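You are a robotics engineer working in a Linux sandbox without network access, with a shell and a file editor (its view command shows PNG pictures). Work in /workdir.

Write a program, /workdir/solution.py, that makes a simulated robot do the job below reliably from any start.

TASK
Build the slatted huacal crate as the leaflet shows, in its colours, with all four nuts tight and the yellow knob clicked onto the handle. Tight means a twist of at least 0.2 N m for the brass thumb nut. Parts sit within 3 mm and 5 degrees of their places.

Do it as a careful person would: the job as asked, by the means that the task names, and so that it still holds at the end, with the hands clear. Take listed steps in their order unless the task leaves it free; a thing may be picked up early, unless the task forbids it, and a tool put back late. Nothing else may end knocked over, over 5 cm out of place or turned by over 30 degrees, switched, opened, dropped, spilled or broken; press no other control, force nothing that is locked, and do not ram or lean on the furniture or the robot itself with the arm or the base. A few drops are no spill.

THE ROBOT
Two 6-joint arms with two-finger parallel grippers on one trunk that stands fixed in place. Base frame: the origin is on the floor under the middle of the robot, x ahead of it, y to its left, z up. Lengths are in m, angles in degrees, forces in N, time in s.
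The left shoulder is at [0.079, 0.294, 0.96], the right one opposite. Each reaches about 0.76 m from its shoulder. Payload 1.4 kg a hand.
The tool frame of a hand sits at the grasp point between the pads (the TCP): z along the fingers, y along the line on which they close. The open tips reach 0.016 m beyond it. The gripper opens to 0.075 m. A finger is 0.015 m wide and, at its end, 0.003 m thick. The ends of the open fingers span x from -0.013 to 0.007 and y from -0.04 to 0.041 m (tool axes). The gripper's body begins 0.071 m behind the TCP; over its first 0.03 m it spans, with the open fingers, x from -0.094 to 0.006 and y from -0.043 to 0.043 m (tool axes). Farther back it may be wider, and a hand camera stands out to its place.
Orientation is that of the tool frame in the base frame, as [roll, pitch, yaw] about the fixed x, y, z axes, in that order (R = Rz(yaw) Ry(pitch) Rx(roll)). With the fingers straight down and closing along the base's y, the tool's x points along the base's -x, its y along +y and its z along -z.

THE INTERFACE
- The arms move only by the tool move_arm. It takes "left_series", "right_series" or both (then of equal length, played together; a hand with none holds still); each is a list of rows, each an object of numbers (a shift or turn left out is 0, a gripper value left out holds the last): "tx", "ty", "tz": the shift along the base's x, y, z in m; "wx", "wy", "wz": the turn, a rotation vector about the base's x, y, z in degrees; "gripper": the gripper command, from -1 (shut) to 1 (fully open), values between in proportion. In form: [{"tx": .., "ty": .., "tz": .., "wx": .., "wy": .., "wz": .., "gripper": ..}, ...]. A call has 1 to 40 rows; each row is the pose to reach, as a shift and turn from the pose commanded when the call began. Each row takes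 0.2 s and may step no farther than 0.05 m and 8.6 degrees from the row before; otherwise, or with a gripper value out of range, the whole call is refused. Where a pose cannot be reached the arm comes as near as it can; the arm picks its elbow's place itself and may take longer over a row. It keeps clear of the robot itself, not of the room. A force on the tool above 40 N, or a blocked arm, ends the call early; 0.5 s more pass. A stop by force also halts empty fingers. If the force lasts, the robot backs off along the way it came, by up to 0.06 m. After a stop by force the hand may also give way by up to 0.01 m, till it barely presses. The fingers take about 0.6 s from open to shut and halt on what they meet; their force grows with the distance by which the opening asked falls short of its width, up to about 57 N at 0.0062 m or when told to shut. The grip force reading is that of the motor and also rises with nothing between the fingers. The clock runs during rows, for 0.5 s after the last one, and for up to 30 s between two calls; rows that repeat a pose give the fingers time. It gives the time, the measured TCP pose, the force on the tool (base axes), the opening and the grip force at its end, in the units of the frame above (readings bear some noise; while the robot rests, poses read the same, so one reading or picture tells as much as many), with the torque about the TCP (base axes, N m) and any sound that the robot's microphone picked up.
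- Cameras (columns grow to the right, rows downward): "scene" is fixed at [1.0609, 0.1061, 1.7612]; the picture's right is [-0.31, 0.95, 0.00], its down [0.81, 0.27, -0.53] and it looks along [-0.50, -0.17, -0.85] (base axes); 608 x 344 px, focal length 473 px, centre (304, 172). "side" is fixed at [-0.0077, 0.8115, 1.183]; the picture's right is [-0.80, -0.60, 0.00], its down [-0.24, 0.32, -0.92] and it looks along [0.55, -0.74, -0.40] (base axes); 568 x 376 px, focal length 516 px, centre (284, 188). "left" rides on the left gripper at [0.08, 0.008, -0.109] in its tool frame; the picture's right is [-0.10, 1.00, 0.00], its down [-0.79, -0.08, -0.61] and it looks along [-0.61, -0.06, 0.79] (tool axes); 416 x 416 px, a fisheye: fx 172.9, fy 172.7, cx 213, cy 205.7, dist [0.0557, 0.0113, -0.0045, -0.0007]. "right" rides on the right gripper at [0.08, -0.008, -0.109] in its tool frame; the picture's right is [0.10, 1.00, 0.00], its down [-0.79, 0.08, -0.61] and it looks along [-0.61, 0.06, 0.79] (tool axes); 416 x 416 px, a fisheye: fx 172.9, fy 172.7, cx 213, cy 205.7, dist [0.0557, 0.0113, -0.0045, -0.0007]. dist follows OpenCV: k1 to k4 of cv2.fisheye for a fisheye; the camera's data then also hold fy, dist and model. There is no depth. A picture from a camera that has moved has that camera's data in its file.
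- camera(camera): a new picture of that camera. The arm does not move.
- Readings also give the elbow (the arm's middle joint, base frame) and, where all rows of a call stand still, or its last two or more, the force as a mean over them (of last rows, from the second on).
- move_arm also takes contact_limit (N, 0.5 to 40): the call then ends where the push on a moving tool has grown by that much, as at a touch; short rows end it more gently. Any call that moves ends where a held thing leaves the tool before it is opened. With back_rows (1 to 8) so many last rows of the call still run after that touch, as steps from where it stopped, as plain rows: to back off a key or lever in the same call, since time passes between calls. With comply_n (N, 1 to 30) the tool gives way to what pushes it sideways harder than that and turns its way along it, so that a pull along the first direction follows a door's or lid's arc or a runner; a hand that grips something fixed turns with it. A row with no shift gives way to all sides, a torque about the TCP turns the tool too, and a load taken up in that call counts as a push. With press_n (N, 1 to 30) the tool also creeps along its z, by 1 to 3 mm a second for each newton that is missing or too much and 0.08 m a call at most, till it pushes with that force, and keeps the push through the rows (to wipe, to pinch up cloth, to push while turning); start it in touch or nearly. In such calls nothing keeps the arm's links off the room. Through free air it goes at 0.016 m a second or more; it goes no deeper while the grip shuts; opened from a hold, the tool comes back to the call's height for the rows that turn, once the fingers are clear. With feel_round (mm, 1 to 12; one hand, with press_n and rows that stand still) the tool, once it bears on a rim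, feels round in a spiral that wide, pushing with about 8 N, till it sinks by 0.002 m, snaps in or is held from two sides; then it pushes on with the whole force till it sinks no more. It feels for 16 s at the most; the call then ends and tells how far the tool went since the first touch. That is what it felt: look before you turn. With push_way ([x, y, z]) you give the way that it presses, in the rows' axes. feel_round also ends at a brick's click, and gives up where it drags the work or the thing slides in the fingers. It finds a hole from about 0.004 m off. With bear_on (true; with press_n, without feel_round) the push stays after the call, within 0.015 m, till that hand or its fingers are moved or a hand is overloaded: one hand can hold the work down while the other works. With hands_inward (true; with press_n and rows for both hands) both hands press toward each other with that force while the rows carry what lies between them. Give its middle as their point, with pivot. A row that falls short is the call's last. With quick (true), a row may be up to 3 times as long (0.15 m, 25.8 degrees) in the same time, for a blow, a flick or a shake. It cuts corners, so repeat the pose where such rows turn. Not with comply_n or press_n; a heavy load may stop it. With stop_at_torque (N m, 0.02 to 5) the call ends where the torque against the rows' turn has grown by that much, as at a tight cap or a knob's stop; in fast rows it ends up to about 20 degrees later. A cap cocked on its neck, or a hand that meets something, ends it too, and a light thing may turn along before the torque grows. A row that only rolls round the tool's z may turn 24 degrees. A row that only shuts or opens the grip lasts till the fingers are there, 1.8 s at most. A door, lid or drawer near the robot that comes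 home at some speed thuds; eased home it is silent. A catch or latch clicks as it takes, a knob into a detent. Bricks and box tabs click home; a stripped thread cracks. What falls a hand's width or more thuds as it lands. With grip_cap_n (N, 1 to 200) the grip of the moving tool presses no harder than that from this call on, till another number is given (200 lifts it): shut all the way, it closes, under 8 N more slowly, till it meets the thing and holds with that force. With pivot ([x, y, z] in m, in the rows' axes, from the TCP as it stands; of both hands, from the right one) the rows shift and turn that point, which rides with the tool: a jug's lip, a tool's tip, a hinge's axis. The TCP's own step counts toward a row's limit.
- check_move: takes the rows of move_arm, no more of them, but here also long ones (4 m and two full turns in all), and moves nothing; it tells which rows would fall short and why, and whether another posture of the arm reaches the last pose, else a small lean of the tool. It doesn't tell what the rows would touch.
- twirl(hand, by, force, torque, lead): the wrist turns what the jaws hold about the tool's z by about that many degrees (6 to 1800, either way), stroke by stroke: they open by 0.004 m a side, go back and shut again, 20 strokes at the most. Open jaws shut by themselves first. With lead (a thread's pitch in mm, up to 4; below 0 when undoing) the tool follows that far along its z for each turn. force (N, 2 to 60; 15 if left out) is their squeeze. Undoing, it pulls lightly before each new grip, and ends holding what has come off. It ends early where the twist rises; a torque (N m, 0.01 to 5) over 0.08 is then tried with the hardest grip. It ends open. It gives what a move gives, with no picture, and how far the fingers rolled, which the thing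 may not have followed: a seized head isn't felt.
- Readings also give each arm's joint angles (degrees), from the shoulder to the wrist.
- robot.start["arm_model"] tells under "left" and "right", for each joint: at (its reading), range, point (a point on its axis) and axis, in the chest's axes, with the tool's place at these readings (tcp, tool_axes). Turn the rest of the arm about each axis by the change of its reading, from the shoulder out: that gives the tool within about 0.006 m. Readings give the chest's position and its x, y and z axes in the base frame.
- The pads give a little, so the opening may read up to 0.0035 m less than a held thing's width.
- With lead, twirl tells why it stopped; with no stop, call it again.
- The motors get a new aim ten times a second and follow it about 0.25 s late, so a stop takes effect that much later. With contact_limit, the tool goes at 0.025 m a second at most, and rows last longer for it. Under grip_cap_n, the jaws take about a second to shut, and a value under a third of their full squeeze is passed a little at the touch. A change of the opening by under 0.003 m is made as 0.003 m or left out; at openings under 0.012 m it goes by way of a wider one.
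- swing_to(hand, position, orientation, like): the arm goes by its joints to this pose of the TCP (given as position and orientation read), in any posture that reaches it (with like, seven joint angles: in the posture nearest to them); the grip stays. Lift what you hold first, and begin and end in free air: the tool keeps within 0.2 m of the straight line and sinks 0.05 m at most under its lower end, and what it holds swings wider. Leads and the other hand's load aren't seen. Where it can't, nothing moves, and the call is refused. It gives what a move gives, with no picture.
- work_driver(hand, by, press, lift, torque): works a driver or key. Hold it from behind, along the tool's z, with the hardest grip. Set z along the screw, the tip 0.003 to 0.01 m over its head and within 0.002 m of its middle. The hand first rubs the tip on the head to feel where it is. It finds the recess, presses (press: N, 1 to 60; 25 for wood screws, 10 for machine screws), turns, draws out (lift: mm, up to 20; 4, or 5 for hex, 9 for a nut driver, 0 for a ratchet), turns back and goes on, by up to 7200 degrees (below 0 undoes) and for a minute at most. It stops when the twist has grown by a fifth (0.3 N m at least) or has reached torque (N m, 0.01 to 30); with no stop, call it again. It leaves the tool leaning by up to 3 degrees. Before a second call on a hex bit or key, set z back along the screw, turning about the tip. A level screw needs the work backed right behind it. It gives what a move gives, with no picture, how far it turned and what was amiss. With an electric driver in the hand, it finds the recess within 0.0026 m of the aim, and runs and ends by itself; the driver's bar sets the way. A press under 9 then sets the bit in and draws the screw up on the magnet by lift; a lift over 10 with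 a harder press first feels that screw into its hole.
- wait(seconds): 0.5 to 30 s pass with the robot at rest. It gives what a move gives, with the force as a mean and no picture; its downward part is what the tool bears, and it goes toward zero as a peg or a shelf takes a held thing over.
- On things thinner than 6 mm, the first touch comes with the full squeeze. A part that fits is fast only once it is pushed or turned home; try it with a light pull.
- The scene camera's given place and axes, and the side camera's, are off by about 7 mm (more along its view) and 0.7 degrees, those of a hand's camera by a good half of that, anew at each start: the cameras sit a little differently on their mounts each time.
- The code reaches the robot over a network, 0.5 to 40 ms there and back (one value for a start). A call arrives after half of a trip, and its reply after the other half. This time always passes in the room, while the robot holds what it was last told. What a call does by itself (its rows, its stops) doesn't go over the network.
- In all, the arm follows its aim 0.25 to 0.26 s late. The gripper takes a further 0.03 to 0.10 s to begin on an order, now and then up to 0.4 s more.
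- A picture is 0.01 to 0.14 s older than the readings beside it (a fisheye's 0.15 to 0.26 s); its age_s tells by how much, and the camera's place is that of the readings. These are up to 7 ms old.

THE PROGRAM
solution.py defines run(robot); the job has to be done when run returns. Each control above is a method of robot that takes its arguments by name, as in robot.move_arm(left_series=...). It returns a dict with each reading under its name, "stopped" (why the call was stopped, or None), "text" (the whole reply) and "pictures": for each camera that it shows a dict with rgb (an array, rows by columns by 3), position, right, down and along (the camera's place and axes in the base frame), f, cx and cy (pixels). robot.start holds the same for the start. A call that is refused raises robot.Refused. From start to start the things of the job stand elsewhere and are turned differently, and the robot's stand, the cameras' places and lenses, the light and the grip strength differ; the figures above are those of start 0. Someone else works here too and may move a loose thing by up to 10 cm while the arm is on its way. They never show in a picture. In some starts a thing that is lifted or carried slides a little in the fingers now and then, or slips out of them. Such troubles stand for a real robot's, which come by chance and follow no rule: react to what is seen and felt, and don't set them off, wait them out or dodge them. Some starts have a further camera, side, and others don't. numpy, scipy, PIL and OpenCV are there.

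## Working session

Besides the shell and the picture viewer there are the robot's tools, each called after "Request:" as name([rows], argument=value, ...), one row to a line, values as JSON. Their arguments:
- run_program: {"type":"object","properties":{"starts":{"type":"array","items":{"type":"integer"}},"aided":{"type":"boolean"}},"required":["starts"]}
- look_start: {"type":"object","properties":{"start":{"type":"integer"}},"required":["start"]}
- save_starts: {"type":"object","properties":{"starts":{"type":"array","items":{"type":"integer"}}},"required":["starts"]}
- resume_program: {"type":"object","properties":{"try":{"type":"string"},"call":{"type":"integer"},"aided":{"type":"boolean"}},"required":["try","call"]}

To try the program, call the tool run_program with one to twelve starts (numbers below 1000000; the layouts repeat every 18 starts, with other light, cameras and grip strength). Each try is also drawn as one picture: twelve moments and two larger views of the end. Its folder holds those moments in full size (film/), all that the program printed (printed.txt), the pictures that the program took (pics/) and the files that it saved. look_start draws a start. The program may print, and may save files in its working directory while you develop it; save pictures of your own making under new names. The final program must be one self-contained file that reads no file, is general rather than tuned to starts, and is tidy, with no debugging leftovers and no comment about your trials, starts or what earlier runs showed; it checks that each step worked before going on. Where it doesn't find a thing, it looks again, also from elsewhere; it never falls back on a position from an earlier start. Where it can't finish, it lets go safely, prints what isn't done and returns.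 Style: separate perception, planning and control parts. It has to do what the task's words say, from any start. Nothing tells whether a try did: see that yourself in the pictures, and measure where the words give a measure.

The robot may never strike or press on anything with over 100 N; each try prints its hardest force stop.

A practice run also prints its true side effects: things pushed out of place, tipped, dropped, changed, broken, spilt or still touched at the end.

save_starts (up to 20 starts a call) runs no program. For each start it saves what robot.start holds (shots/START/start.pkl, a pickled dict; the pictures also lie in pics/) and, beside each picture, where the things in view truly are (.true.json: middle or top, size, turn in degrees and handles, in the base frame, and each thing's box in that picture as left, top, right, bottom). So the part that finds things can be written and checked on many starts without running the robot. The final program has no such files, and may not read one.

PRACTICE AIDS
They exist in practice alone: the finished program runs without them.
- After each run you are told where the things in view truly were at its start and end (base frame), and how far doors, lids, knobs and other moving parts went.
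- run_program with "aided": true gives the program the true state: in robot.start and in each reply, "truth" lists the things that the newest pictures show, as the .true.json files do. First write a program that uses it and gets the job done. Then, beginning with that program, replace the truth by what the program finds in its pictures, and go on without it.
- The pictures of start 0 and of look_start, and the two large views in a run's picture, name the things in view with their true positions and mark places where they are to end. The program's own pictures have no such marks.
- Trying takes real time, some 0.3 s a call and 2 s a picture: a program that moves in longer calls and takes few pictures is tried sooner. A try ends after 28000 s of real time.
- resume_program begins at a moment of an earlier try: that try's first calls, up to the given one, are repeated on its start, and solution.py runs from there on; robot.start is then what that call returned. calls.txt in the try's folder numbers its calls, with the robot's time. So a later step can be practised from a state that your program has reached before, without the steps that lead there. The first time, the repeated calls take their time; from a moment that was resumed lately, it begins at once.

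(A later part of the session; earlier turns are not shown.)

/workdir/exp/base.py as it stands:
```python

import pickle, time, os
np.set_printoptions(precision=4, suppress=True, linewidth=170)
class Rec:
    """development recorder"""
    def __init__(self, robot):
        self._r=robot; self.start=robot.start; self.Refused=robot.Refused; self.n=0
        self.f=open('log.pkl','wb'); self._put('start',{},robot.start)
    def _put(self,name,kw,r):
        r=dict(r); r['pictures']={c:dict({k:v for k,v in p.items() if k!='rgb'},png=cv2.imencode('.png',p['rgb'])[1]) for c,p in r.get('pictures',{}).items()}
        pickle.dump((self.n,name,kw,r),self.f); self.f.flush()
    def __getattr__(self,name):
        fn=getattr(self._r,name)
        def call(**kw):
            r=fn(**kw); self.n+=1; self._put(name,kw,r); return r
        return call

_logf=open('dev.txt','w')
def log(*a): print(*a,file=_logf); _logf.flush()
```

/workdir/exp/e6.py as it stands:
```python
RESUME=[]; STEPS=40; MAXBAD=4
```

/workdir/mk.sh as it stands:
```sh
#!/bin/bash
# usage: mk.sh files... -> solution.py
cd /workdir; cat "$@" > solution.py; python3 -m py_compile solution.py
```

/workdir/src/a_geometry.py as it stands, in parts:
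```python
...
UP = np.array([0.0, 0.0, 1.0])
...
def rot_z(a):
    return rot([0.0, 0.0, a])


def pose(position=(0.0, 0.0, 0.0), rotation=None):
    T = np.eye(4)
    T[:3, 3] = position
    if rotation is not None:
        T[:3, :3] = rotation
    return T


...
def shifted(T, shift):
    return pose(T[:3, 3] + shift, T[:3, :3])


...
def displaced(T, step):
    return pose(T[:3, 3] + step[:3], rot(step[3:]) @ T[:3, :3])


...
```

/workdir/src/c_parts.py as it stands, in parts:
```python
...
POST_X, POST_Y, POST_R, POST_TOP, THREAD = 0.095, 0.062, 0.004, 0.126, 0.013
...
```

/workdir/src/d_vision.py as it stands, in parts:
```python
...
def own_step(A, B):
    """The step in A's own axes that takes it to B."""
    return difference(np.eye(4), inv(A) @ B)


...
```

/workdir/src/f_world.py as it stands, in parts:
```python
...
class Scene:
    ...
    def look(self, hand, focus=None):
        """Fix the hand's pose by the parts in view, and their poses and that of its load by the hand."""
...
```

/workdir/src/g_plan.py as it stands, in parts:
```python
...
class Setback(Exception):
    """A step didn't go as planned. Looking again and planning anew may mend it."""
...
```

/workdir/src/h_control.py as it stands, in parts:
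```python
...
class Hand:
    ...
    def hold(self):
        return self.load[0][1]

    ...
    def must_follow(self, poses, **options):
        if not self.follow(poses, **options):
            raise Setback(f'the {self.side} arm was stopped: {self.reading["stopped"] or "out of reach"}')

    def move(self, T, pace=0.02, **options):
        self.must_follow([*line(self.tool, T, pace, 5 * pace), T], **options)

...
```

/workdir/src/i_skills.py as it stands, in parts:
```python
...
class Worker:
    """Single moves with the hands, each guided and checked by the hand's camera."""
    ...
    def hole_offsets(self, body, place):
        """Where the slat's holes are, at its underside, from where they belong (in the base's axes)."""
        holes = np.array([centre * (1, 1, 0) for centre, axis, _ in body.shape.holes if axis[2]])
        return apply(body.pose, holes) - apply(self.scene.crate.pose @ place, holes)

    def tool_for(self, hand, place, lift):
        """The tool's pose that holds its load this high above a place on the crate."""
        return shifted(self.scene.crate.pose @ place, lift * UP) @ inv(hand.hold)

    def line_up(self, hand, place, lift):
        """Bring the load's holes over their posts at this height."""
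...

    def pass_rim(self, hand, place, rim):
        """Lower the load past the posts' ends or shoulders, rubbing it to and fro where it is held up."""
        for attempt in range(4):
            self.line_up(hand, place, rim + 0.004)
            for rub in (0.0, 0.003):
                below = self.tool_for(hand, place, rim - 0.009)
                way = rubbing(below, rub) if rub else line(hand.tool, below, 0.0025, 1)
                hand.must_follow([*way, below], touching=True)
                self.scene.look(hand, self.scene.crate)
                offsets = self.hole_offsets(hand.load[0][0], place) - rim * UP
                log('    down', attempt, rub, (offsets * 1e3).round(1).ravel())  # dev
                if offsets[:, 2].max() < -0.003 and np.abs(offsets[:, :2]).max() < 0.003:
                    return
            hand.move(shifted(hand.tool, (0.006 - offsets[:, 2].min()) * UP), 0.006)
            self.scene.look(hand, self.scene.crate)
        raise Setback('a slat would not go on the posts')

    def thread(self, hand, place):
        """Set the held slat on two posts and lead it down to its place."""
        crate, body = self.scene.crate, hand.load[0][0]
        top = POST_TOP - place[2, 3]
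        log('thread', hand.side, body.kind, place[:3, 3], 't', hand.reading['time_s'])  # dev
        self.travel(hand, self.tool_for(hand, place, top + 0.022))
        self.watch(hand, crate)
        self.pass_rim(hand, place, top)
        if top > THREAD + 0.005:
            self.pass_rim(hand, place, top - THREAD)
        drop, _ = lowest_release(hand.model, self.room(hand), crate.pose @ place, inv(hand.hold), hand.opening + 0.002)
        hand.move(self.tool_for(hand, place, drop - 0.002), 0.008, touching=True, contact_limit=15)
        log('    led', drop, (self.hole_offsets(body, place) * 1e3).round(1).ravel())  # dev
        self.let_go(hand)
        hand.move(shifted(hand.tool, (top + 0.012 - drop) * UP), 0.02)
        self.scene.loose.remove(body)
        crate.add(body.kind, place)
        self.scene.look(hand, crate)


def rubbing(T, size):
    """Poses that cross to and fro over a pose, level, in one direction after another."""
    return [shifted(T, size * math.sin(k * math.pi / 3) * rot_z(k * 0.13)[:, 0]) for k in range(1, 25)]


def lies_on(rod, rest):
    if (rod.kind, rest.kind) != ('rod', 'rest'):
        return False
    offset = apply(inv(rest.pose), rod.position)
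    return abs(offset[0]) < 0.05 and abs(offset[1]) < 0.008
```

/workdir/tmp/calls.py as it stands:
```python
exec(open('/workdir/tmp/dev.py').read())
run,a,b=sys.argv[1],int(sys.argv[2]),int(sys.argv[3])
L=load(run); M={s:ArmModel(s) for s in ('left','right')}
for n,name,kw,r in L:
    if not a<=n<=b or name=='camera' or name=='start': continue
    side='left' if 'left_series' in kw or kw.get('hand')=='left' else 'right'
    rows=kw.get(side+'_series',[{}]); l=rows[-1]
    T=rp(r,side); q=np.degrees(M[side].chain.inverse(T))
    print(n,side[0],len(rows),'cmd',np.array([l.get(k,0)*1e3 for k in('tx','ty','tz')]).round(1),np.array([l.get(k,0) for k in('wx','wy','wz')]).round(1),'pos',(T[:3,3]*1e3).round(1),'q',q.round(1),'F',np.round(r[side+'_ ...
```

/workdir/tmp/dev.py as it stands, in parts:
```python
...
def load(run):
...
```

```bash
cd /workdir; for s in 1 9 0 11; do echo "--- $s"; grep -E "^thread|down|led" runs/010_start$s/dev.txt | cut -c1-75 | awk '/^thread/{printf "\n%s %s:",$2,$3;next} {gsub(/[\[\]]/," "); if($1=="led"){printf " LED"} else printf " [%s/%s %s,%s,%s|%s,%s,%s]",$2,($3>0?"r":""),$4,$5,$6,$7,$8,$9}'; echo; done; python tmp/calls.py 010_start11 335 350 | cut -c1-170
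```

```text
--- 1

right short: [0/ 0.9,0.9,-4.2|0.9,0.8,-3.9] [0/ 0.4,-0.6,-8.3|0.3,-1.5,-2.1] [0/r 0.7,0.4,-12.5|0.7,-0.4,-12.5] LED
right short: [0/ 0.7,1.,-5.6|0.7,1.,-4.7] [0/ 1.3,0.6,-1.3|1.3,1.,-0.8] [0/r 1.4,0.7,-1.5|1.4,1.2,-0.8] [1/ 1.1,0.4,-4.5|1.1,0.9,-3.5] LED
left red: [0/ 0.8,-1.6,-3.3|0.9,-1.6,-4.9] [0/ 1.1,-1.2,-0.2|1.3,-1.2,-0.4] [0/r 1.2,-1.4,0.1|1.3,-1.4,-0.4] [1/ 0.8,-0.9,-0.5|0.,-0.9,-0.2] [1/r 1.2,-1.,-0.8|0.1,-0.9,-0.1] [2/ 0.8,-1.6,1.2|0.6,-1.6,-0.9] [2/r 0.8,-1.2,1.7|0.8,-1.2,-0.7] [3/ 0.6,-0.7,-1.1|0.8,-0.7,-0.4] [3/r 0.7,-1.8,-2.3|0.5,-1.8,-1.]
--- 9

right short: [0/ -0.5,-0.1,-7.|-0.5,-0.2,-6.8] [0/ 0.4,0.5,-7.4|0.3,0.6,-2.5] [0/r 0.3,0.6,-10.2|0.3,0.9,-8.4] LED
right short: [0/ 0.1,-0.9,-9.2|0.1,-0.2,-9.2] [0/ 0.9,-0.4,-6.4|0.9,-0.5,-3.] [0/r 1.2,-0.3,-7.8|1.2,-0.2,-6.8] LED
left red: [0/ 0.6,-0.8,-7.7|-0.2,-0.7,-8.2] [0/ 1.2,-0.7,-2.4|1.1,-0.7,-0.4] [0/r 1.2,-0.9,-6.2|1.1,-0.9,-0.7] [1/ 0.5,-0.4,-1.5|0.4,-0.4,-5.2] [1/r 1.1,-0.7,-5.9|0.8,-0.7,-7.7] LED
left red: [0/ 0.3,0.5,0.1|0.2,0.5,2.2] [0/r 0.9,0.6,0.6|0.8,0.6,2.2] [1/ -0.6,-0.3,-7.3|-0.3,-0.3,-7.5] [0/ -0.8,-0.3,-1.2|-0.3,-0.4,1.] [0/r -0.9,-0.,-14.1|-0.3,-0.1,-9.3] LED
right short: [0/ 0.7,-0.3,1.4|0.7,-0.2,0.4] [0/r 1.3,-0.2,1.7|1.3,-0.1,0.8] [1/ -2.2,-1.2,-6.4|-2.2,-1.8,-5.6] [0/ -0.7,-0.4,1.3|-0.7,-0.3,0.7] [0/r -0.4,-0.2,0.9|-0.4,-0.1,0.2] [1/ -0.4,-0.4,1.3|-0.4,-0.2,0.1] [1/r -0.3,-0.2,0.7|-0.3,-0.1,-0.] [2/ -0.4,-0.3,0.8|-0.4,-0.2,0.1] [2/r -0.4,-0.2,0.9|-0.4,-0.,0.2] [3/ -0.2,-0.6,0.8|-0.2,-0.3,-0.2] [3/r -0.2,-0.5,1.3|-0.1,-0.3,-0.]
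--- 0

right short: [0/ 0.4,-0.4,-9.5|0.5,-1.2,-9.5] [0/ 0.9,0.5,-4.9|0.9,0.5,-2.2] [0/r 1.1,0.7,-8.6|1.1,0.3,-3.6] LED
right short: [0/ 0.3,1.,-4.5|0.3,0.8,-3.8] [0/ 1.3,0.5,-5.1|1.2,1.,-3.8] LED
left red: [0/ 0.2,-0.2,-8.6|0.4,-0.2,-7.7] [0/ 0.8,-0.6,-5.3|0.9,-0.5,-6.4] LED
left red: [0/ 0.5,-0.5,-9.|0.7,-0.5,-9.3] [0/ 0.,0.7,-2.|0.,0.6,-0.3] [0/r -0.1,-0.8,-2.9|0.4,-0.8,-0.1] [1/ 0.1,-0.3,-3.6|0.3,-0.3,-0.] [1/r 0.4,0.5,-9.5|0.7,0.5,-9.5] LED
right short: [0/ 1.2,0.2,-3.3|1.2,0.,-4.3] [0/ 0.7,-0.,-8.4|0.6,0.6,-9.2] LED
right short: [0/ 0.7,-0.8,-7.7|0.6,-0.3,-7.1] [0/ 0.8,0.7,1.5|0.9,0.4,0.1] [0/r 1.,0.4,1.5|1.,0.8,-0.1] [1/ 0.8,0.2,1.3|0.8,0.7,-0.6] [1/r 0.6,1.,-2.|0.6,1.1,-4.9] [2/ 0.7,0.3,-2.6|0.8,0.5,-7.4] [2/r -1.1,-0.7,-19.5|-1.,-0.4,-13.7] LED
left white: [0/ -0.8,-0.4,-8.1|-0.9,-0.4,-7.2] [0/ -0.2,-0.4,-0.3|0.5,-0.3,-0.4] [0/r 1.2,-0.4,-0.7|0.6,-0.4,-0.2] [1/ -0.2,-0.4,-0.3|0.1,-0.4,-0.6] [1/r 0.9,-0.4,-0.3|0.2,-0.5,-0.8] [2/ 0.3,-0.6,-2.9|-0.8,-0.7,-4.7] [2/r -0.5,-0.7,-3.|0.7,-0.6,-4.7] [3/ 1.3,-0.2,-1.|0.5,-0.2,-0.5] [3/r 1.3,-1.,-0.9|0.5,-1.1,-0.7]
--- 11

right short: [0/ 0.1,1.3,-6.5|0.1,1.3,-6.8] [0/ 0.5,-0.5,-6.5|0.5,-0.5,-8.2] LED
right short: [0/ -1.2,-0.8,-10.4|-1.2,-1.,-9.6] [0/ 0.6,0.7,-2.7|0.6,0.9,-1.9] [0/r 0.8,0.8,-2.5|0.8,1.,-2.2] [1/ 1.2,-0.4,-7.2|1.2,0.3,-9.1] LED
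left red: [0/ 0.4,-0.3,-8.6|0.2,-0.3,-8.7] [0/ 1.2,-1.3,-1.8|0.8,-1.2,-1.2] [0/r 1.5,-1.5,-2.3|0.8,-1.4,-1.4] [1/ 1.3,-1.4,3.6|0.8,-1.5,-1.5] [1/r 1.6,-1.9,3.8|0.8,-1.9,-1.5] [2/ 0.9,-1.6,0.2|0.8,-1.6,-1.2] [2/r 1.4,-1.5,-1.7|0.8,-1.5,-1.1] [3/ 1.2,-1.,0.3|0.8,-1.,-1.3] [3/r 1.3,-1.1,-2.2|0.6,-1.,-1.2]
335 l 2 cmd [ 0.2  0.1 -0.5] [ 0.1  0.  -0.1] pos [319.9  20.1 877.9] q [-44.6  22.  101.1  44.2  17.   48.6] F [-1. -0. -1.] w 20.9 t 408.5  
336 l 2 cmd [ 0.2  0.2 -0.5] [ 0.1  0.  -0.1] pos [320.3  20.  878. ] q [-44.5  22.1 101.   44.3  17.   48.6] F [ 0.  0. -0.] w 20.9 t 409.4  
338 l 7 cmd [  0.   -0.  -13.8] [ 0.1 -0.  -0.1] pos [321.3  19.3 871. ] q [-44.6  22.8 101.6  43.   16.9  48.7] F [ 0. -2.  3.] w 20.9 t 411.5  
340 l 20 cmd [-2.4  1.4 -2.8] [ 1.5 -0.  -0.2] pos [320.8  18.5 871. ] q [-44.9  23.1 101.1  43.4  16.3  48.6] F [ 2. -2.  4.] w 20.9 t 416.3  
341 l 5 cmd [ 2.3 -1.3 -0. ] [-0. -0.  0.] pos [321.2  18.6 870.8] q [-44.9  23.3 100.9  43.6  16.3  48.6] F [-1.  0.  4.] w 20.9 t 417.8  
343 l 3 cmd [ 1.1 -1.5 17.2] [-0.9 -0.1  0.1] pos [321.2  18.9 877. ] q [-44.8  23.2  99.5  45.6  16.5  48.7] F [-0.  1. -1.] w 20.9 t 419.1  
345 l 2 cmd [-1.   1.2  0.1] [-0.7 -0.2  0. ] pos [321.6  19.3 876.2] q [-44.7  23.1  99.9  45.1  16.5  48.8] F [-0. -0. -0.] w 20.9 t 420.4  
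346 l 2 cmd [-1.   0.5  0.9] [-0.4 -0.1 -0. ] pos [320.2  20.4 876.1] q [-44.7  22.2 101.3  44.   16.5  48.8] F [ 0. -1.  0.] w 20.9 t 421.3  
347 l 2 cmd [ 0.  -0.2  1. ] [-0.   0.2  0. ] pos [320.2  20.6 876.1] q [-44.7  22.2 101.3  44.   16.5  48.8] F [-0.  0. -0.] w 20.9 t 422.3  
349 l 6 cmd [  0.3  -0.1 -12.4] [-0.   0.2  0.1] pos [321.2  19.1 872.2] q [-44.7  22.4 102.   42.5  16.7  48.7] F [-1. -1.  2.] w 20.9 t 424.1  
```

```bash
cd /workdir; python - <<'EOF'
s=open('src/i_skills.py').read()
i=s.index('    def pass_rim(self'); j=s.index('    def thread(self')
s=s[:i]+'''    def pass_rim(self, hand, place, rim):
        """Lower the load past the posts' ends or shoulders, rubbing it to and fro where it is held up."""
        def offsets():
            return self.hole_offsets(hand.load[0][0], place) - rim * UP

        for attempt in range(4):
            if attempt or rim + place[2, 3] > POST_TOP - 0.001:
                self.line_up(hand, place, rim + 0.004)
            below = self.tool_for(hand, place, rim - 0.009)
            hand.move(below, 0.003, touching=True)
            for k in range(7):
                log('     rub', k, (offsets() * 1e3).round(1).ravel(), np.round(hand.reading[hand.side + '_force']))  # dev
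                if offsets()[:, 2].max() < -0.004:
                    break
                hand.must_follow(rubbing(below, min(0.005 + 0.002 * k, 0.011), 1.9 * k + attempt), touching=True)
            self.scene.look(hand, self.scene.crate)
            log('    down', attempt, k, (offsets() * 1e3).round(1).ravel())  # dev
            if offsets()[:, 2].max() < -0.003 and np.abs(offsets()[:, :2]).max() < 0.003:
                return
            hand.move(shifted(hand.tool, (0.006 - offsets()[:, 2].min()) * UP), 0.006)
            self.scene.look(hand, self.scene.crate)
        raise Setback('a slat would not go on the posts')

'''+s[j:]
i=s.index('def rubbing'); j=s.index('def lies_on')
s=s[:i]+'''def rubbing(T, size, direction):
    """Poses that cross over a pose to and fro, level, and end on it."""
    return [shifted(T, size * share * rot_z(direction + 0.06 * k)[:, 0])
            for k, share in enumerate((0.6, 1, 1, 0.3, -0.4, -1, -1, -0.3, 0.4, 1, 1, 0.4, 0))]


'''+s[j:]
open('src/i_skills.py','w').write(s)
EOF
cat > tmp/thr.sh <<'EOF'
for r in "$@"; do echo "--- $r"; grep -E "^thread|down|led|SETB" runs/$r/dev.txt | cut -c1-75 | awk '/^thread/{printf " | %s %s:",substr($2,1,1),$3;next} /^SET/{printf " <%s>",$0;next} {gsub(/[\[\]]/," "); if($1=="led"){printf " led%.0f/%s",$2*1000,$5} else printf " %s.%s",$2,$3}'; echo; done
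EOF
./mk.sh src/[a-j]_*.py exp/base.py exp/run.py exp/e6.py; grep "== step" runs/010_start11/dev.txt | tail -2; grep "== step" runs/010_start0/dev.txt | tail -2
```

```text
== step 9 call 238 cpu 33
== step 10 call 291 cpu 35
== step 14 call 430 cpu 44
== step 15 call 502 cpu 48
```

Request:
run_program(starts=[1,9,0], aided=true)

```text
start 1: the program ran to its end; ended at 775 s after 611 calls; force stops 0; side effects: hu slat41 is still touched; picture: runs/011_start1/film.png
truly, at the start (base frame, m): huacal floor middle [0.43, -0.036, 0.803], turned -88.0 degrees; short slat middle [0.547, -0.049, 0.747], turned 89.0 degrees; short slat middle [0.527, -0.292, 0.747], turned -6.0 degrees; red slat middle [0.596, 0.294, 0.747], turned -1.0 degrees; red slat middle [0.511, 0.118, 0.747], turned -179.0 degrees; short slat middle [0.515, -0.205, 0.747], turned -24.0 degrees; short slat middle [0.558, -0.47, 0.747], turned 23.0 degrees; white slat middle [0.241, -0.002, 0.747], turned 87.0 degrees; white slat middle [0.346, 0.318, 0.747], turned 7.0 degrees; short slat middle [0.303, -0.457, 0.747], turned -104.0 degrees; short slat middle [0.542, -0.593, 0.747], turned 32.0 degrees; green slat middle [0.515, 0.412, 0.747], turned 4.0 degrees; green slat middle [0.413, 0.236, 0.747], turned -1.0 degrees; blue handle end middle [0.276, -0.273, 0.773], turned 146.0 degrees; blue handle end middle [0.381, -0.306, 0.773], turned -83.0 degrees; wooden handle rod middle [0.309, -0.051, 0.758], turned -180.0 degrees
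truly, at the end (base frame, m): huacal floor middle [0.358, 0.012, 0.803], turned -98.0 degrees; short slat middle [0.372, 0.106, 0.819], turned 173.0 degrees; short slat middle [0.345, -0.082, 0.763], turned -8.0 degrees; red slat middle [0.297, 0.02, 0.777], turned -98.0 degrees; red slat middle [0.42, 0.003, 0.777], turned 82.0 degrees; short slat middle [0.372, 0.106, 0.763], turned -8.0 degrees; short slat middle [0.372, 0.105, 0.791], turned -8.0 degrees; white slat middle [0.297, 0.02, 0.805], turned 82.0 degrees; white slat middle [0.42, 0.003, 0.805], turned -98.0 degrees; short slat middle [0.346, -0.082, 0.791], turned -8.0 degrees; short slat middle [0.345, -0.082, 0.826], turned -7.0 degrees; green slat middle [0.515, 0.412, 0.747], turned 4.0 degrees; green slat middle [0.413, 0.236, 0.747], turned -1.0 degrees; blue handle end middle [0.276, -0.273, 0.773], turned 146.0 degrees; blue handle end middle [0.381, -0.306, 0.773], turned -83.0 degrees; wooden handle rod middle [0.451, -0.41, 0.758], turned 118.0 degrees
setback 521 the short part is not where it was
setback 525 the short part is not where it was
setback 611 the right arm was stopped: out of reach
parts 9 calls 611

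start 9: the program ran to its end; ended at 923 s after 729 calls; force stops 0; side effects: none; picture: runs/011_start9/film.png
truly, at the start (base frame, m): huacal floor middle [0.537, -0.002, 0.803], turned 43.0 degrees; short slat middle [0.549, -0.172, 0.747], turned -2.0 degrees; short slat middle [0.554, -0.23, 0.747], turned -2.0 degrees; red slat middle [0.584, 0.317, 0.747], turned 4.0 degrees; red slat middle [0.529, 0.166, 0.747], turned -3.0 degrees; short slat middle [0.557, -0.28, 0.747], turned -3.0 degrees; short slat middle [0.537, -0.329, 0.747], turned 5.0 degrees; white slat middle [0.515, 0.218, 0.747], turned 0.0 degrees; white slat middle [0.545, 0.419, 0.747], turned 5.0 degrees; short slat middle [0.659, -0.413, 0.747], turned -176.0 degrees; short slat middle [0.478, -0.403, 0.747], turned -15.0 degrees; green slat middle [0.572, 0.52, 0.747], turned 162.0 degrees; green slat middle [0.537, 0.265, 0.747], turned 2.0 degrees; blue handle end middle [0.413, -0.257, 0.773], turned -105.0 degrees; blue handle end middle [0.346, -0.216, 0.773], turned 98.0 degrees; wooden handle rod middle [0.356, 0.092, 0.758], turned -172.0 degrees
truly, at the end (base frame, m): huacal floor middle [0.37, -0.016, 0.803], turned 85.0 degrees; short slat middle [0.362, -0.11, 0.791], turned -5.0 degrees; short slat middle [0.379, 0.079, 0.791], turned -5.0 degrees; red slat middle [0.433, -0.02, 0.777], turned -95.0 degrees; red slat middle [0.309, -0.011, 0.777], turned -95.0 degrees; short slat middle [0.362, -0.11, 0.763], turned -5.0 degrees; short slat middle [0.362, -0.111, 0.819], turned -5.0 degrees; white slat middle [0.308, -0.01, 0.805], turned -95.0 degrees; white slat middle [0.433, -0.022, 0.805], turned -95.0 degrees; short slat middle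 [0.378, 0.08, 0.819], turned 175.0 degrees; short slat middle [0.379, 0.079, 0.763], turned -5.0 degrees; green slat middle [0.431, -0.022, 0.833], turned 85.0 degrees; green slat middle [0.309, -0.011, 0.833], turned -95.0 degrees; blue handle end middle [0.363, -0.11, 0.873], turned -5.0 degrees; blue handle end middle [0.379, 0.079, 0.873], turned 175.0 degrees; wooden handle rod middle [0.297, -0.312, 0.758], turned 0.0 degrees
parts 14 calls 729

start 0: the program ran to its end; ended at 913 s after 728 calls; force stops 0; side effects: none; picture: runs/011_start0/film.png
truly, at the start (base frame, m): huacal floor middle [0.626, -0.023, 0.803], turned 158.0 degrees; short slat middle [0.557, -0.194, 0.747], turned -10.0 degrees; short slat middle [0.665, -0.287, 0.747], turned 3.0 degrees; red slat middle [0.585, 0.278, 0.747], turned 2.0 degrees; red slat middle [0.565, 0.115, 0.747], turned 0.0 degrees; short slat middle [0.679, -0.33, 0.747], turned 180.0 degrees; short slat middle [0.6, -0.374, 0.747], turned 0.0 degrees; white slat middle [0.579, 0.165, 0.747], turned 3.0 degrees; white slat middle [0.55, 0.326, 0.747], turned -1.0 degrees; short slat middle [0.423, -0.298, 0.747], turned 178.0 degrees; short slat middle [0.523, -0.511, 0.747], turned 34.0 degrees; green slat middle [0.562, 0.407, 0.747], turned 3.0 degrees; green slat middle [0.565, 0.221, 0.747], turned 0.0 degrees; blue handle end middle [0.374, -0.446, 0.773], turned -76.0 degrees; blue handle end middle [0.595, -0.601, 0.773], turned 1.0 degrees; wooden handle rod middle [0.413, -0.071, 0.758], turned 168.0 degrees
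truly, at the end (base frame, m): huacal floor middle [0.392, 0.007, 0.803], turned 91.0 degrees; short slat middle [0.393, -0.088, 0.763], turned 1.0 degrees; short slat middle [0.391, 0.103, 0.819], turned 1.0 degrees; red slat middle [0.33, 0.006, 0.777], turned -89.0 degrees; red slat middle [0.454, 0.008, 0.777], turned -89.0 degrees; short slat middle [0.394, -0.087, 0.819], turned -179.0 degrees; short slat middle [0.394, -0.087, 0.791], turned 1.0 degrees; white slat middle [0.33, 0.006, 0.805], turned -89.0 degrees; white slat middle [0.454, 0.009, 0.805], turned -89.0 degrees; short slat middle [0.391, 0.103, 0.763], turned -179.0 degrees; short slat middle [0.39, 0.103, 0.791], turned 1.0 degrees; green slat middle [0.454, 0.008, 0.833], turned -89.0 degrees; green slat middle [0.33, 0.006, 0.833], turned -89.0 degrees; blue handle end middle [0.394, -0.088, 0.873], turned 1.0 degrees; blue handle end middle [0.39, 0.103, 0.873], turned 1.0 degrees; wooden handle rod middle [0.426, -0.618, 0.758], turned 60.0 degrees
parts 14 calls 728
```

```bash
cd /workdir; bash tmp/thr.sh 011_start{1,9,0}; tail -22 runs/011_start1/dev.txt | cut -c1-150; python tmp/calls.py 011_start1 609 611 300 | cut -c1-400; grep -B3 -A3 "SETBACK the short" runs/011_start1/dev.txt | cut -c1-140
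```

```text
--- 011_start1
 | r short: 0.0 0.0 1.0 2.3 3.3 led9/9.8 | r short: 0.0 0.3 led12/12.8 | l red: 0.0 0.5 led6/5.6 | l red: 0.0 0.0 led0/-1. | r short: 0.0 0.5 led0/3.4 | r short: 0.0 0.0 led0/4.8 | l white: 0.6 1.6 2.0 0.0 led0/6.7 | l white: 0.4 0.0 1.1 led0/6.8 <SETBACK the short part is not where it was> <SETBACK the short part is not where it was> | l short: 0.1 0.2 1.6 led0/-0.2 | r short: 0.1 0.0 <SETBACK the right arm was stopped: out of reach>
--- 011_start9
 | r short: 0.0 0.0 1.2 2.2 3.4 led12/11.2 | r short: 0.0 0.0 1.1 led9/13. | l red: 0.0 0.1 led6/6.6 | l red: 0.1 0.0 led3/7.8 | r short: 0.0 0.2 led0/1.5 | r short: 0.0 0.0 1.4 led0/0.6 | l white: 0.0 0.0 led0/0.8 | l white: 0.0 0.4 led0/0.8 | r short: 0.0 0.1 led0/-0.2 | r short: 0.5 0.1 led0/7.7 | l green: 0.0 0.1 led0/-0.4 | l green: 0.2 0.1 led0/2. | r blue: 0.0 0.6 led0/0.1 | r blue: 0.5 1.0 0.4 led0/-0.7
--- 011_start0
 | r short: 0.0 0.5 led12/9.7 | r short: 0.0 0.1 led12/17.2 | l red: 0.4 0.3 led6/10.4 | l red: 0.0 0.3 led0/4.3 | r short: 0.0 0.0 led0/0.4 | r short: 0.5 0.1 led0/6.2 | l white: 0.0 0.0 led0/0.9 | l white: 0.6 1.6 0.0 led0/2.1 | r short: 0.6 1.1 0.1 led0/7.3 | r short: 0.0 1.0 0.0 led0/2.7 | l green: 0.1 0.0 led0/2.9 | l green: 0.0 0.1 led0/2.8 | r blue: 0.0 0.3 led0/3. | r blue: 0.1 0.0 led0/2.7
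    width 0.021 0.022
thread right short [-0.095  0.     0.071] t 753.7
    look 597 [ 1.2  0.9 -0.9] 0.5 *flo533/801
      load 21/42 [2.2 0.3 7. ] [-0.  -6.8 -0.2]
    over [ 1.3 -2.1 39.1  2.3 -1.6 23.8]
    look 601 [ 1.3 -0.2 -0.4] 0.2 *flo486/816
      load 22/41 [-1.2 -0.2 -1.7] [ 0.   1.4 -0. ]
    over [0.5 0.2 2.8 0.5 0.9 4.1]
    look 605 [ 0.3 -0.2 -0.2] 0.11 *flo535/856
      load 21/41 [-0.5  0.  -0.1] [0.  0.2 0.1]
    over [-0.1  0.3 -1.4 -0.2  0.1 -0.2]
     rub 0 [ 0.9  0.5 -3.3  0.9  0.1 -4.5] [-1.  1.  3.]
     rub 1 [ -1.1  -1.  -10.8  -1.1  -1.6 -11.2] [1. 1. 0.]
    look 608 [ 0.5 -0.1  0.4] 0.16 *flo495/802
      load 18/40 [-0.   0.1 -2.4] [-0.   1.6 -0. ]
    down 0 1 [ -0.3   0.1 -15.6  -0.3  -0.7 -12.3]
     rub 0 [-0.8  0.9 -6.6 -0.9  0.2 -7.5] [-0.  0.  1.]
    look 610 [-0.7  0.6  0.3] 0.17 *flo511/825
      load 17/28 [-0.   0.   0.1] [0.  0.4 0. ]
    down 0 0 [-0.2  0.2 -6.1 -0.3 -0.7 -6.2]
SETBACK the right arm was stopped: out of reach
== end call 611
609 r 4 cmd [ -1.2  -0.8 -11.3] [-0.1 -1.8 -0.1] pos [312.6 -82.1 858.7] q [ 51.7   7.6 129.4  20.5  33.1  48.8] F [-0.  0.  1.] w 20.8 t 773.3  
611 r 6 cmd [ -0.8   1.1 -36.2] [-0.2 -0.3 -0.1] pos [312.4 -81.5 833.4] q [ 51.8  11.2 132.1  14.1  33.1  48.8] F [-0.  1. -1.] w 20.8 t 775.3  
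pick right short [ 0.548 -0.038  0.74 ] grasp 0.0 39.0 True t 484.4
    look 521 [ 0.3 -0.2  0.1] 0.58 flo294/558 *sho0/110
      refound short [0.5082 0.0024 0.74  ]
SETBACK the short part is not where it was
== step 15 call 521 cpu 40
pick left short [0.508 0.002 0.74 ] grasp 0.0 25.0 True t 650.5
    look 525 [ 0.9 -1.9  0.6] 0.41 flo286/567 *sho5/110
      refound short [0.4902 0.0235 0.74  ]
SETBACK the short part is not where it was
== step 16 call 525 cpu 41
pick left short [0.49  0.023 0.74 ] grasp 0.0 18.0 True t 666.6
    look 527 [-0.   0.3 -0. ] 0.11 flo283/591 *sho108/110
```

```bash
cd /workdir; python - <<'EOF'
exec(open('/workdir/tmp/dev.py').read())
L=load('011_start1'); print(L[611][3]['text'][-420:]); print(repr(L[611][3]['text'][:200]))
EOF
grep -A42 -m1 "^thread" runs/011_start1/dev.txt | grep -E "rub|down|over" | cut -c1-90;  grep -A42 -m1 "^thread left white" runs/011_start1/dev.txt | grep -E "rub|down|over" | cut -c1-90
```

```text
orce: 59.2
right_joint angles: [51.8, 11.2, 0.0, 132.1, 14.0, 123.1, 48.8]
right_elbow: [0.1039, -0.244, 1.219]
right hand out of reach, approached as far as the arm can: row 4 (row 4: the arm would meet the robot's body; short by 0.004 m and 0.0 degrees)
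right joints allow a turn about the tool's z of: [70.0, -180.0]
chest position: [-0.0, 0.0001, 0.96]
chest axes: [[1.0, 0.0, 0.0], [0.0, 1.0, 0.0], [0.0, 0.0, 1.0]]
'time_s: 775.3\nleft_position: [0.2697, 0.4418, 0.9736]\nleft_orientation: [178.4, 10.2, -154.3]\nleft_force: [0.1, 1.2, 0.0]\nleft_torque: [0.03, -0.01, 0.0]\nleft_grip_width: 0.0319\nleft_grip_force: 0.1\nl'
    over [ 1.   0.4 21.5  1.  -0.  22.5]
    over [-0.5 -0.8  4.2 -0.5 -0.3  4. ]
    over [-0.3  0.1 -2.1 -0.3 -0.  -2.5]
     rub 0 [ 0.2  0.4 -6.3  0.2  0.2 -6.2] [ 0. -1. -0.]
    down 0 0 [-0.1  0.2 -6.3 -0.1  0.2 -6.3]
     rub 0 [ 0.1  1.  -5.4  0.1  1.2 -5.5] [ 0. -0. -0.]
    down 0 0 [ 1.3  1.  -5.6  1.2  0.6 -2.1]
    over [ 0.7  0.9 -0.1  0.7  0.9 -0.5]
    over [-0.2 -0.5 -1.5 -0.2 -0.7 -1.8]
     rub 0 [ 0.4 -0.2 -6.3  0.4 -0.6 -5.8] [ 1.  0. -1.]
    down 1 0 [ 0.4 -0.3 -5.9  0.3 -0.4 -1.8]
    over [-0.2 -0.8  2.  -0.2 -0.7  3. ]
     rub 0 [ 0.8  0.8 -1.2  0.7  0.8  0.2] [ 0. -0.  3.]
     rub 1 [ 1.   0.2 -1.1  1.   0.2 -0.2] [-0. -1. -1.]
     rub 2 [ 1.5 -0.5 -3.6  1.5 -0.6 -2.8] [ 1.  1. -1.]
     rub 3 [ 1.6  0.8 -8.7  1.6  0.8 -8.6] [ 3.  4. -0.]
    down 2 3 [ 1.2 -1.1 -9.2  0.9 -0.1 -1.8]
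    over [-0.1 -1.3  0.3 -0.1 -0.5  0.4]
    over [ 0.  -0.3 22.  -2.1 -0.4 21.9]
    over [-0.4  0.8  2.2 -0.9  0.8  1.4]
    over [ 0.4  0.  -1.1  0.9  0.  -0.1]
    over [-0.4  0.6 -0.2 -0.2  0.6  0. ]
     rub 0 [ 0.7 -0.4 -1.4  0.8 -0.4 -0.2] [ 0. -1.  5.]
     rub 1 [ 0.7 -0.6 -2.   0.7 -0.6  0.4] [2. 1. 3.]
     rub 2 [ 4.2 -4.6 -2.9  3.9 -4.5  3.1] [-2.  2.  2.]
     rub 3 [  3.2 -10.2  -3.7   3.1 -10.1   2.9] [-0. -2.  3.]
     rub 4 [ 8.7 -8.8 -4.   7.  -8.8  3. ] [ 1. -1.  4.]
     rub 5 [ 4.6 -6.  -5.2  3.2 -5.9  0.9] [-2.  1.  2.]
     rub 6 [  0.9  -4.1 -10.8   0.7  -4.1  -8. ] [-0. -2. -2.]
    down 0 6 [  0.9 -15.3  -7.4  14.9 -15.3 -11.1]
    over [ -0.6 -14.5   2.9  13.8 -14.5  -3.3]
    over [1.2 1.2 5.  1.4 1.1 5.1]
    over [ 0.3  1.4 -0.8  0.3  1.4 -0.3]
    over [ 0.2  0.2 -1.   0.3  0.2 -1. ]
     rub 0 [ 1.8 -2.3 -0.9  1.7 -2.3  0. ] [ 0. -0.  6.]
     rub 1 [ 1.5 -3.8 -2.2  1.7 -3.8  1.2] [-1.  1.  3.]
     rub 2 [ 2.3 -5.4 -2.2  2.7 -5.4  1.5] [-1.  0.  2.]
     rub 3 [ 6.8 -9.4 -2.7  5.9 -9.3  3. ] [ 0. -2.  4.]
     rub 4 [ 5.8 -6.5 -3.6  5.2 -6.4  3. ] [-0.  2.  4.]
     rub 5 [ 2.3 -7.4 -3.1  1.4 -7.2  2.3] [-3.  3.  0.]
     rub 6 [  4.  -10.  -10.5   4.5  -9.9  -5.4] [ 1. -1.  0.]
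```

```bash
cd /workdir; cat > exp/e7.py <<'EOF'
RESUME=[]; STEPS=30; MAXBAD=4
_rng=np.random.default_rng(1)
def dither(T, z0, z1, A, yaw=0.0, tap=0.0, period=6, n=40, circle=False):
    out=[]
    for k in range(1,n+1):
        d=A*rot_z(2*math.pi*k/period)[:,0] if circle else A*math.sin(2*math.pi*k/period)*rot_z(0.19*k*6/period)[:,0]
        out.append(displaced(T,np.r_[d+UP*(z0+(z1-z0)*k/n+tap*math.sin(2*math.pi*k/4.3)),0,0,math.radians(yaw)*math.sin(2*math.pi*k/8.7)]))
    return out
STRAT={'plain':None,'r3':dict(A=.003),'r5':dict(A=.005),'r4y':dict(A=.004,yaw=1),'c3y':dict(A=.003,yaw=1,circle=True),'tap':dict(A=.003,yaw=.7,tap=.004,period=9),'fast':dict(A=.004,yaw=1,period=4.3,n=30)}
_old=Worker.pass_rim; _count=[0]
def trial_rim(self,hand,place,rim):
    top=rim+place[2,3]>POST_TOP-.001
    _count[0]+=top
    if _count[0] in (1,3):
        off=lambda: self.hole_offsets(hand.load[0][0],place)-rim*UP
        for rep in range(3 if top else 5):
            for name,kw in STRAT.items():
                hand.move(shifted(hand.tool,(0.005-off()[:,2].min())*UP),0.006); self.scene.look(hand,self.scene.crate)
                try: self.line_up(hand,place,rim+.004)
                except Setback: pass
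                c0=self.scene.crate.pose.copy(); h0=hand.hold.copy(); o0=off()
                T=shifted(self.tool_for(hand,place,rim),np.r_[_rng.normal(0,.0008 if top else .0003,2),0])
                if kw: hand.must_follow(dither(T,.003,-.006,**kw),touching=True)
                z1=off()[:,2]
                hand.move(shifted(T,-.009*UP),.003,touching=True); self.scene.look(hand,self.scene.crate); o=off()
                ok=o[:,2].max()<-.003 and np.abs(o[:,:2]).max()<.003
                log('TRIAL',_count[0],'top' if top else 'sho',name,int(ok),'floor %.1f'%(norm(self.scene.crate.position-c0[:3,3])*1e3),'piv %.1f'%np.degrees(norm(own_step(h0,hand.hold)[3:])),(o0*1e3).round(1).ravel(),(z1*1e3).round(1),(o*1e3).round(1).ravel())
        hand.move(shifted(hand.tool,(0.005-off()[:,2].min())*UP),0.006); self.scene.look(hand,self.scene.crate); self.line_up(hand,place,rim+.004)
        if _count[0]==3 and not top: raise Setback('end')
    _old(self,hand,place,rim)
Worker.pass_rim=trial_rim
EOF
./mk.sh src/[a-j]_*.py exp/base.py exp/run.py exp/e7.py
```

```text
(no output)
```

Request:
run_program(starts=[1,9], aided=true)

```text
start 1: the program ran to its end; ended at 1910 s after 1536 calls; force stops 0; side effects: hu slat11 is still touched; picture: runs/012_start1/film.png
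truly, at the start (base frame, m): huacal floor middle [0.43, -0.036, 0.803], turned -88.0 degrees; short slat middle [0.547, -0.049, 0.747], turned 89.0 degrees; short slat middle [0.527, -0.292, 0.747], turned -6.0 degrees; red slat middle [0.596, 0.294, 0.747], turned -1.0 degrees; red slat middle [0.511, 0.118, 0.747], turned -179.0 degrees; short slat middle [0.515, -0.205, 0.747], turned -24.0 degrees; short slat middle [0.558, -0.47, 0.747], turned 23.0 degrees; white slat middle [0.241, -0.002, 0.747], turned 87.0 degrees; white slat middle [0.346, 0.318, 0.747], turned 7.0 degrees; short slat middle [0.303, -0.457, 0.747], turned -104.0 degrees; short slat middle [0.542, -0.593, 0.747], turned 32.0 degrees; green slat middle [0.515, 0.412, 0.747], turned 4.0 degrees; green slat middle [0.413, 0.236, 0.747], turned -1.0 degrees; blue handle end middle [0.276, -0.273, 0.773], turned 146.0 degrees; blue handle end middle [0.381, -0.306, 0.773], turned -83.0 degrees; wooden handle rod middle [0.309, -0.051, 0.758], turned -180.0 degrees
truly, at the end (base frame, m): huacal floor middle [0.371, -0.027, 0.803], turned -92.0 degrees; short slat middle [0.547, -0.049, 0.747], turned 89.0 degrees; short slat middle [0.368, -0.121, 0.763], turned -2.0 degrees; red slat middle [0.596, 0.294, 0.747], turned -1.0 degrees; red slat middle [0.308, -0.025, 0.864], turned 88.0 degrees; short slat middle [0.515, -0.205, 0.747], turned -24.0 degrees; short slat middle [0.558, -0.47, 0.747], turned 23.0 degrees; white slat middle [0.241, -0.002, 0.747], turned 87.0 degrees; white slat middle [0.346, 0.318, 0.747], turned 7.0 degrees; short slat middle [0.374, 0.068, 0.763], turned -2.0 degrees; short slat middle [0.542, -0.593, 0.747], turned 32.0 degrees; green slat middle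 [0.515, 0.412, 0.747], turned 4.0 degrees; green slat middle [0.413, 0.236, 0.747], turned -1.0 degrees; blue handle end middle [0.276, -0.273, 0.773], turned 146.0 degrees; blue handle end middle [0.381, -0.306, 0.773], turned -83.0 degrees; wooden handle rod middle [0.428, -0.411, 0.758], turned 133.0 degrees
setback 53 the nut part is not where it was
setback 1536 end
parts 2 calls 1536

start 9: the program ran to its end; ended at 1877 s after 1450 calls; force stops 0; side effects: hu slat11 is still touched; picture: runs/012_start9/film.png
truly, at the start (base frame, m): huacal floor middle [0.537, -0.002, 0.803], turned 43.0 degrees; short slat middle [0.549, -0.172, 0.747], turned -2.0 degrees; short slat middle [0.554, -0.23, 0.747], turned -2.0 degrees; red slat middle [0.584, 0.317, 0.747], turned 4.0 degrees; red slat middle [0.529, 0.166, 0.747], turned -3.0 degrees; short slat middle [0.557, -0.28, 0.747], turned -3.0 degrees; short slat middle [0.537, -0.329, 0.747], turned 5.0 degrees; white slat middle [0.515, 0.218, 0.747], turned 0.0 degrees; white slat middle [0.545, 0.419, 0.747], turned 5.0 degrees; short slat middle [0.659, -0.413, 0.747], turned -176.0 degrees; short slat middle [0.478, -0.403, 0.747], turned -15.0 degrees; green slat middle [0.572, 0.52, 0.747], turned 162.0 degrees; green slat middle [0.537, 0.265, 0.747], turned 2.0 degrees; blue handle end middle [0.413, -0.257, 0.773], turned -105.0 degrees; blue handle end middle [0.346, -0.216, 0.773], turned 98.0 degrees; wooden handle rod middle [0.356, 0.092, 0.758], turned -172.0 degrees
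truly, at the end (base frame, m): huacal floor middle [0.364, -0.028, 0.803], turned 88.0 degrees; short slat middle [0.549, -0.172, 0.747], turned -2.0 degrees; short slat middle [0.554, -0.23, 0.747], turned -2.0 degrees; red slat middle [0.584, 0.317, 0.747], turned 4.0 degrees; red slat middle [0.302, -0.026, 0.864], turned -92.0 degrees; short slat middle [0.361, -0.122, 0.763], turned -2.0 degrees; short slat middle [0.537, -0.329, 0.747], turned 5.0 degrees; white slat middle [0.515, 0.218, 0.747], turned 0.0 degrees; white slat middle [0.545, 0.419, 0.747], turned 5.0 degrees; short slat middle [0.659, -0.413, 0.747], turned -176.0 degrees; short slat middle [0.367, 0.067, 0.763], turned -1.0 degrees; green slat middle [0.572, 0.52, 0.747], turned 162.0 degrees; green slat middle [0.537, 0.265, 0.747], turned 2.0 degrees; blue handle end middle [0.413, -0.257, 0.773], turned -105.0 degrees; blue handle end middle [0.346, -0.216, 0.773], turned 98.0 degrees; wooden handle rod middle [0.298, -0.322, 0.758], turned 1.0 degrees
setback 1450 end
parts 2 calls 1450
```

```bash
cd /workdir; cat runs/012_start*/dev.txt | grep ^TRIAL | awk '{k=$3" "$4; n[k]++; s[k]+=$5; f[k]+=$7; p[k]+=$9; d[k]=d[k] ($2==1?"s":"L") $5" "} END{for(k in n) printf "%s %d/%d floor %.1f piv %.1f  %s\n",k,s[k],n[k],f[k]/n[k],p[k]/n[k],d[k]}' | sort
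```

```text
sho c3y 9/20 floor 0.5 piv 0.7  s1 s1 s0 s1 s1 L1 L0 L0 L1 L0 s0 s0 s0 s0 s1 L0 L0 L0 L1 L1 
sho fast 9/20 floor 0.4 piv 0.7  s1 s0 s1 s1 s1 L1 L1 L0 L1 L0 s0 s0 s0 s0 s0 L1 L1 L0 L0 L0 
sho plain 3/20 floor 0.2 piv 0.5  s1 s0 s0 s0 s0 L0 L1 L0 L0 L0 s0 s0 s0 s0 s1 L0 L0 L0 L0 L0 
sho r3 4/20 floor 0.3 piv 0.4  s0 s0 s1 s0 s1 L0 L0 L0 L0 L0 s0 s0 s0 s0 s0 L1 L0 L0 L1 L0 
sho r4y 13/20 floor 0.6 piv 0.6  s1 s1 s0 s1 s1 L1 L1 L1 L1 L1 s0 s0 s1 s0 s0 L1 L1 L1 L0 L0 
sho r5 12/20 floor 0.7 piv 0.5  s1 s1 s1 s0 s1 L0 L1 L0 L0 L1 s0 s1 s0 s1 s1 L1 L0 L1 L0 L1 
sho tap 8/20 floor 0.5 piv 0.4  s0 s0 s1 s1 s0 L0 L0 L0 L1 L1 s1 s0 s0 s0 s1 L0 L1 L0 L1 L0 
top c3y 7/12 floor 0.4 piv 0.2  s1 s1 s1 L1 L0 L0 s1 s1 s1 L0 L0 L0 
top fast 8/12 floor 0.4 piv 0.2  s1 s1 s1 L0 L1 L1 s1 s0 s1 L0 L1 L0 
top plain 12/12 floor 0.2 piv 0.1  s1 s1 s1 L1 L1 L1 s1 s1 s1 L1 L1 L1 
top r3 7/12 floor 0.3 piv 0.2  s1 s1 s0 L0 L1 L1 s1 s0 s0 L0 L1 L1 
top r4y 10/12 floor 0.4 piv 0.1  s1 s1 s1 L1 L1 L1 s0 s1 s0 L1 L1 L1 
top r5 11/12 floor 0.5 piv 0.0  s1 s1 s1 L1 L1 L1 s1 s1 s1 L1 L1 L0 
top tap 8/12 floor 0.5 piv 0.2  s0 s1 s1 L0 L1 L1 s1 s1 s1 L1 L0 L0 
```

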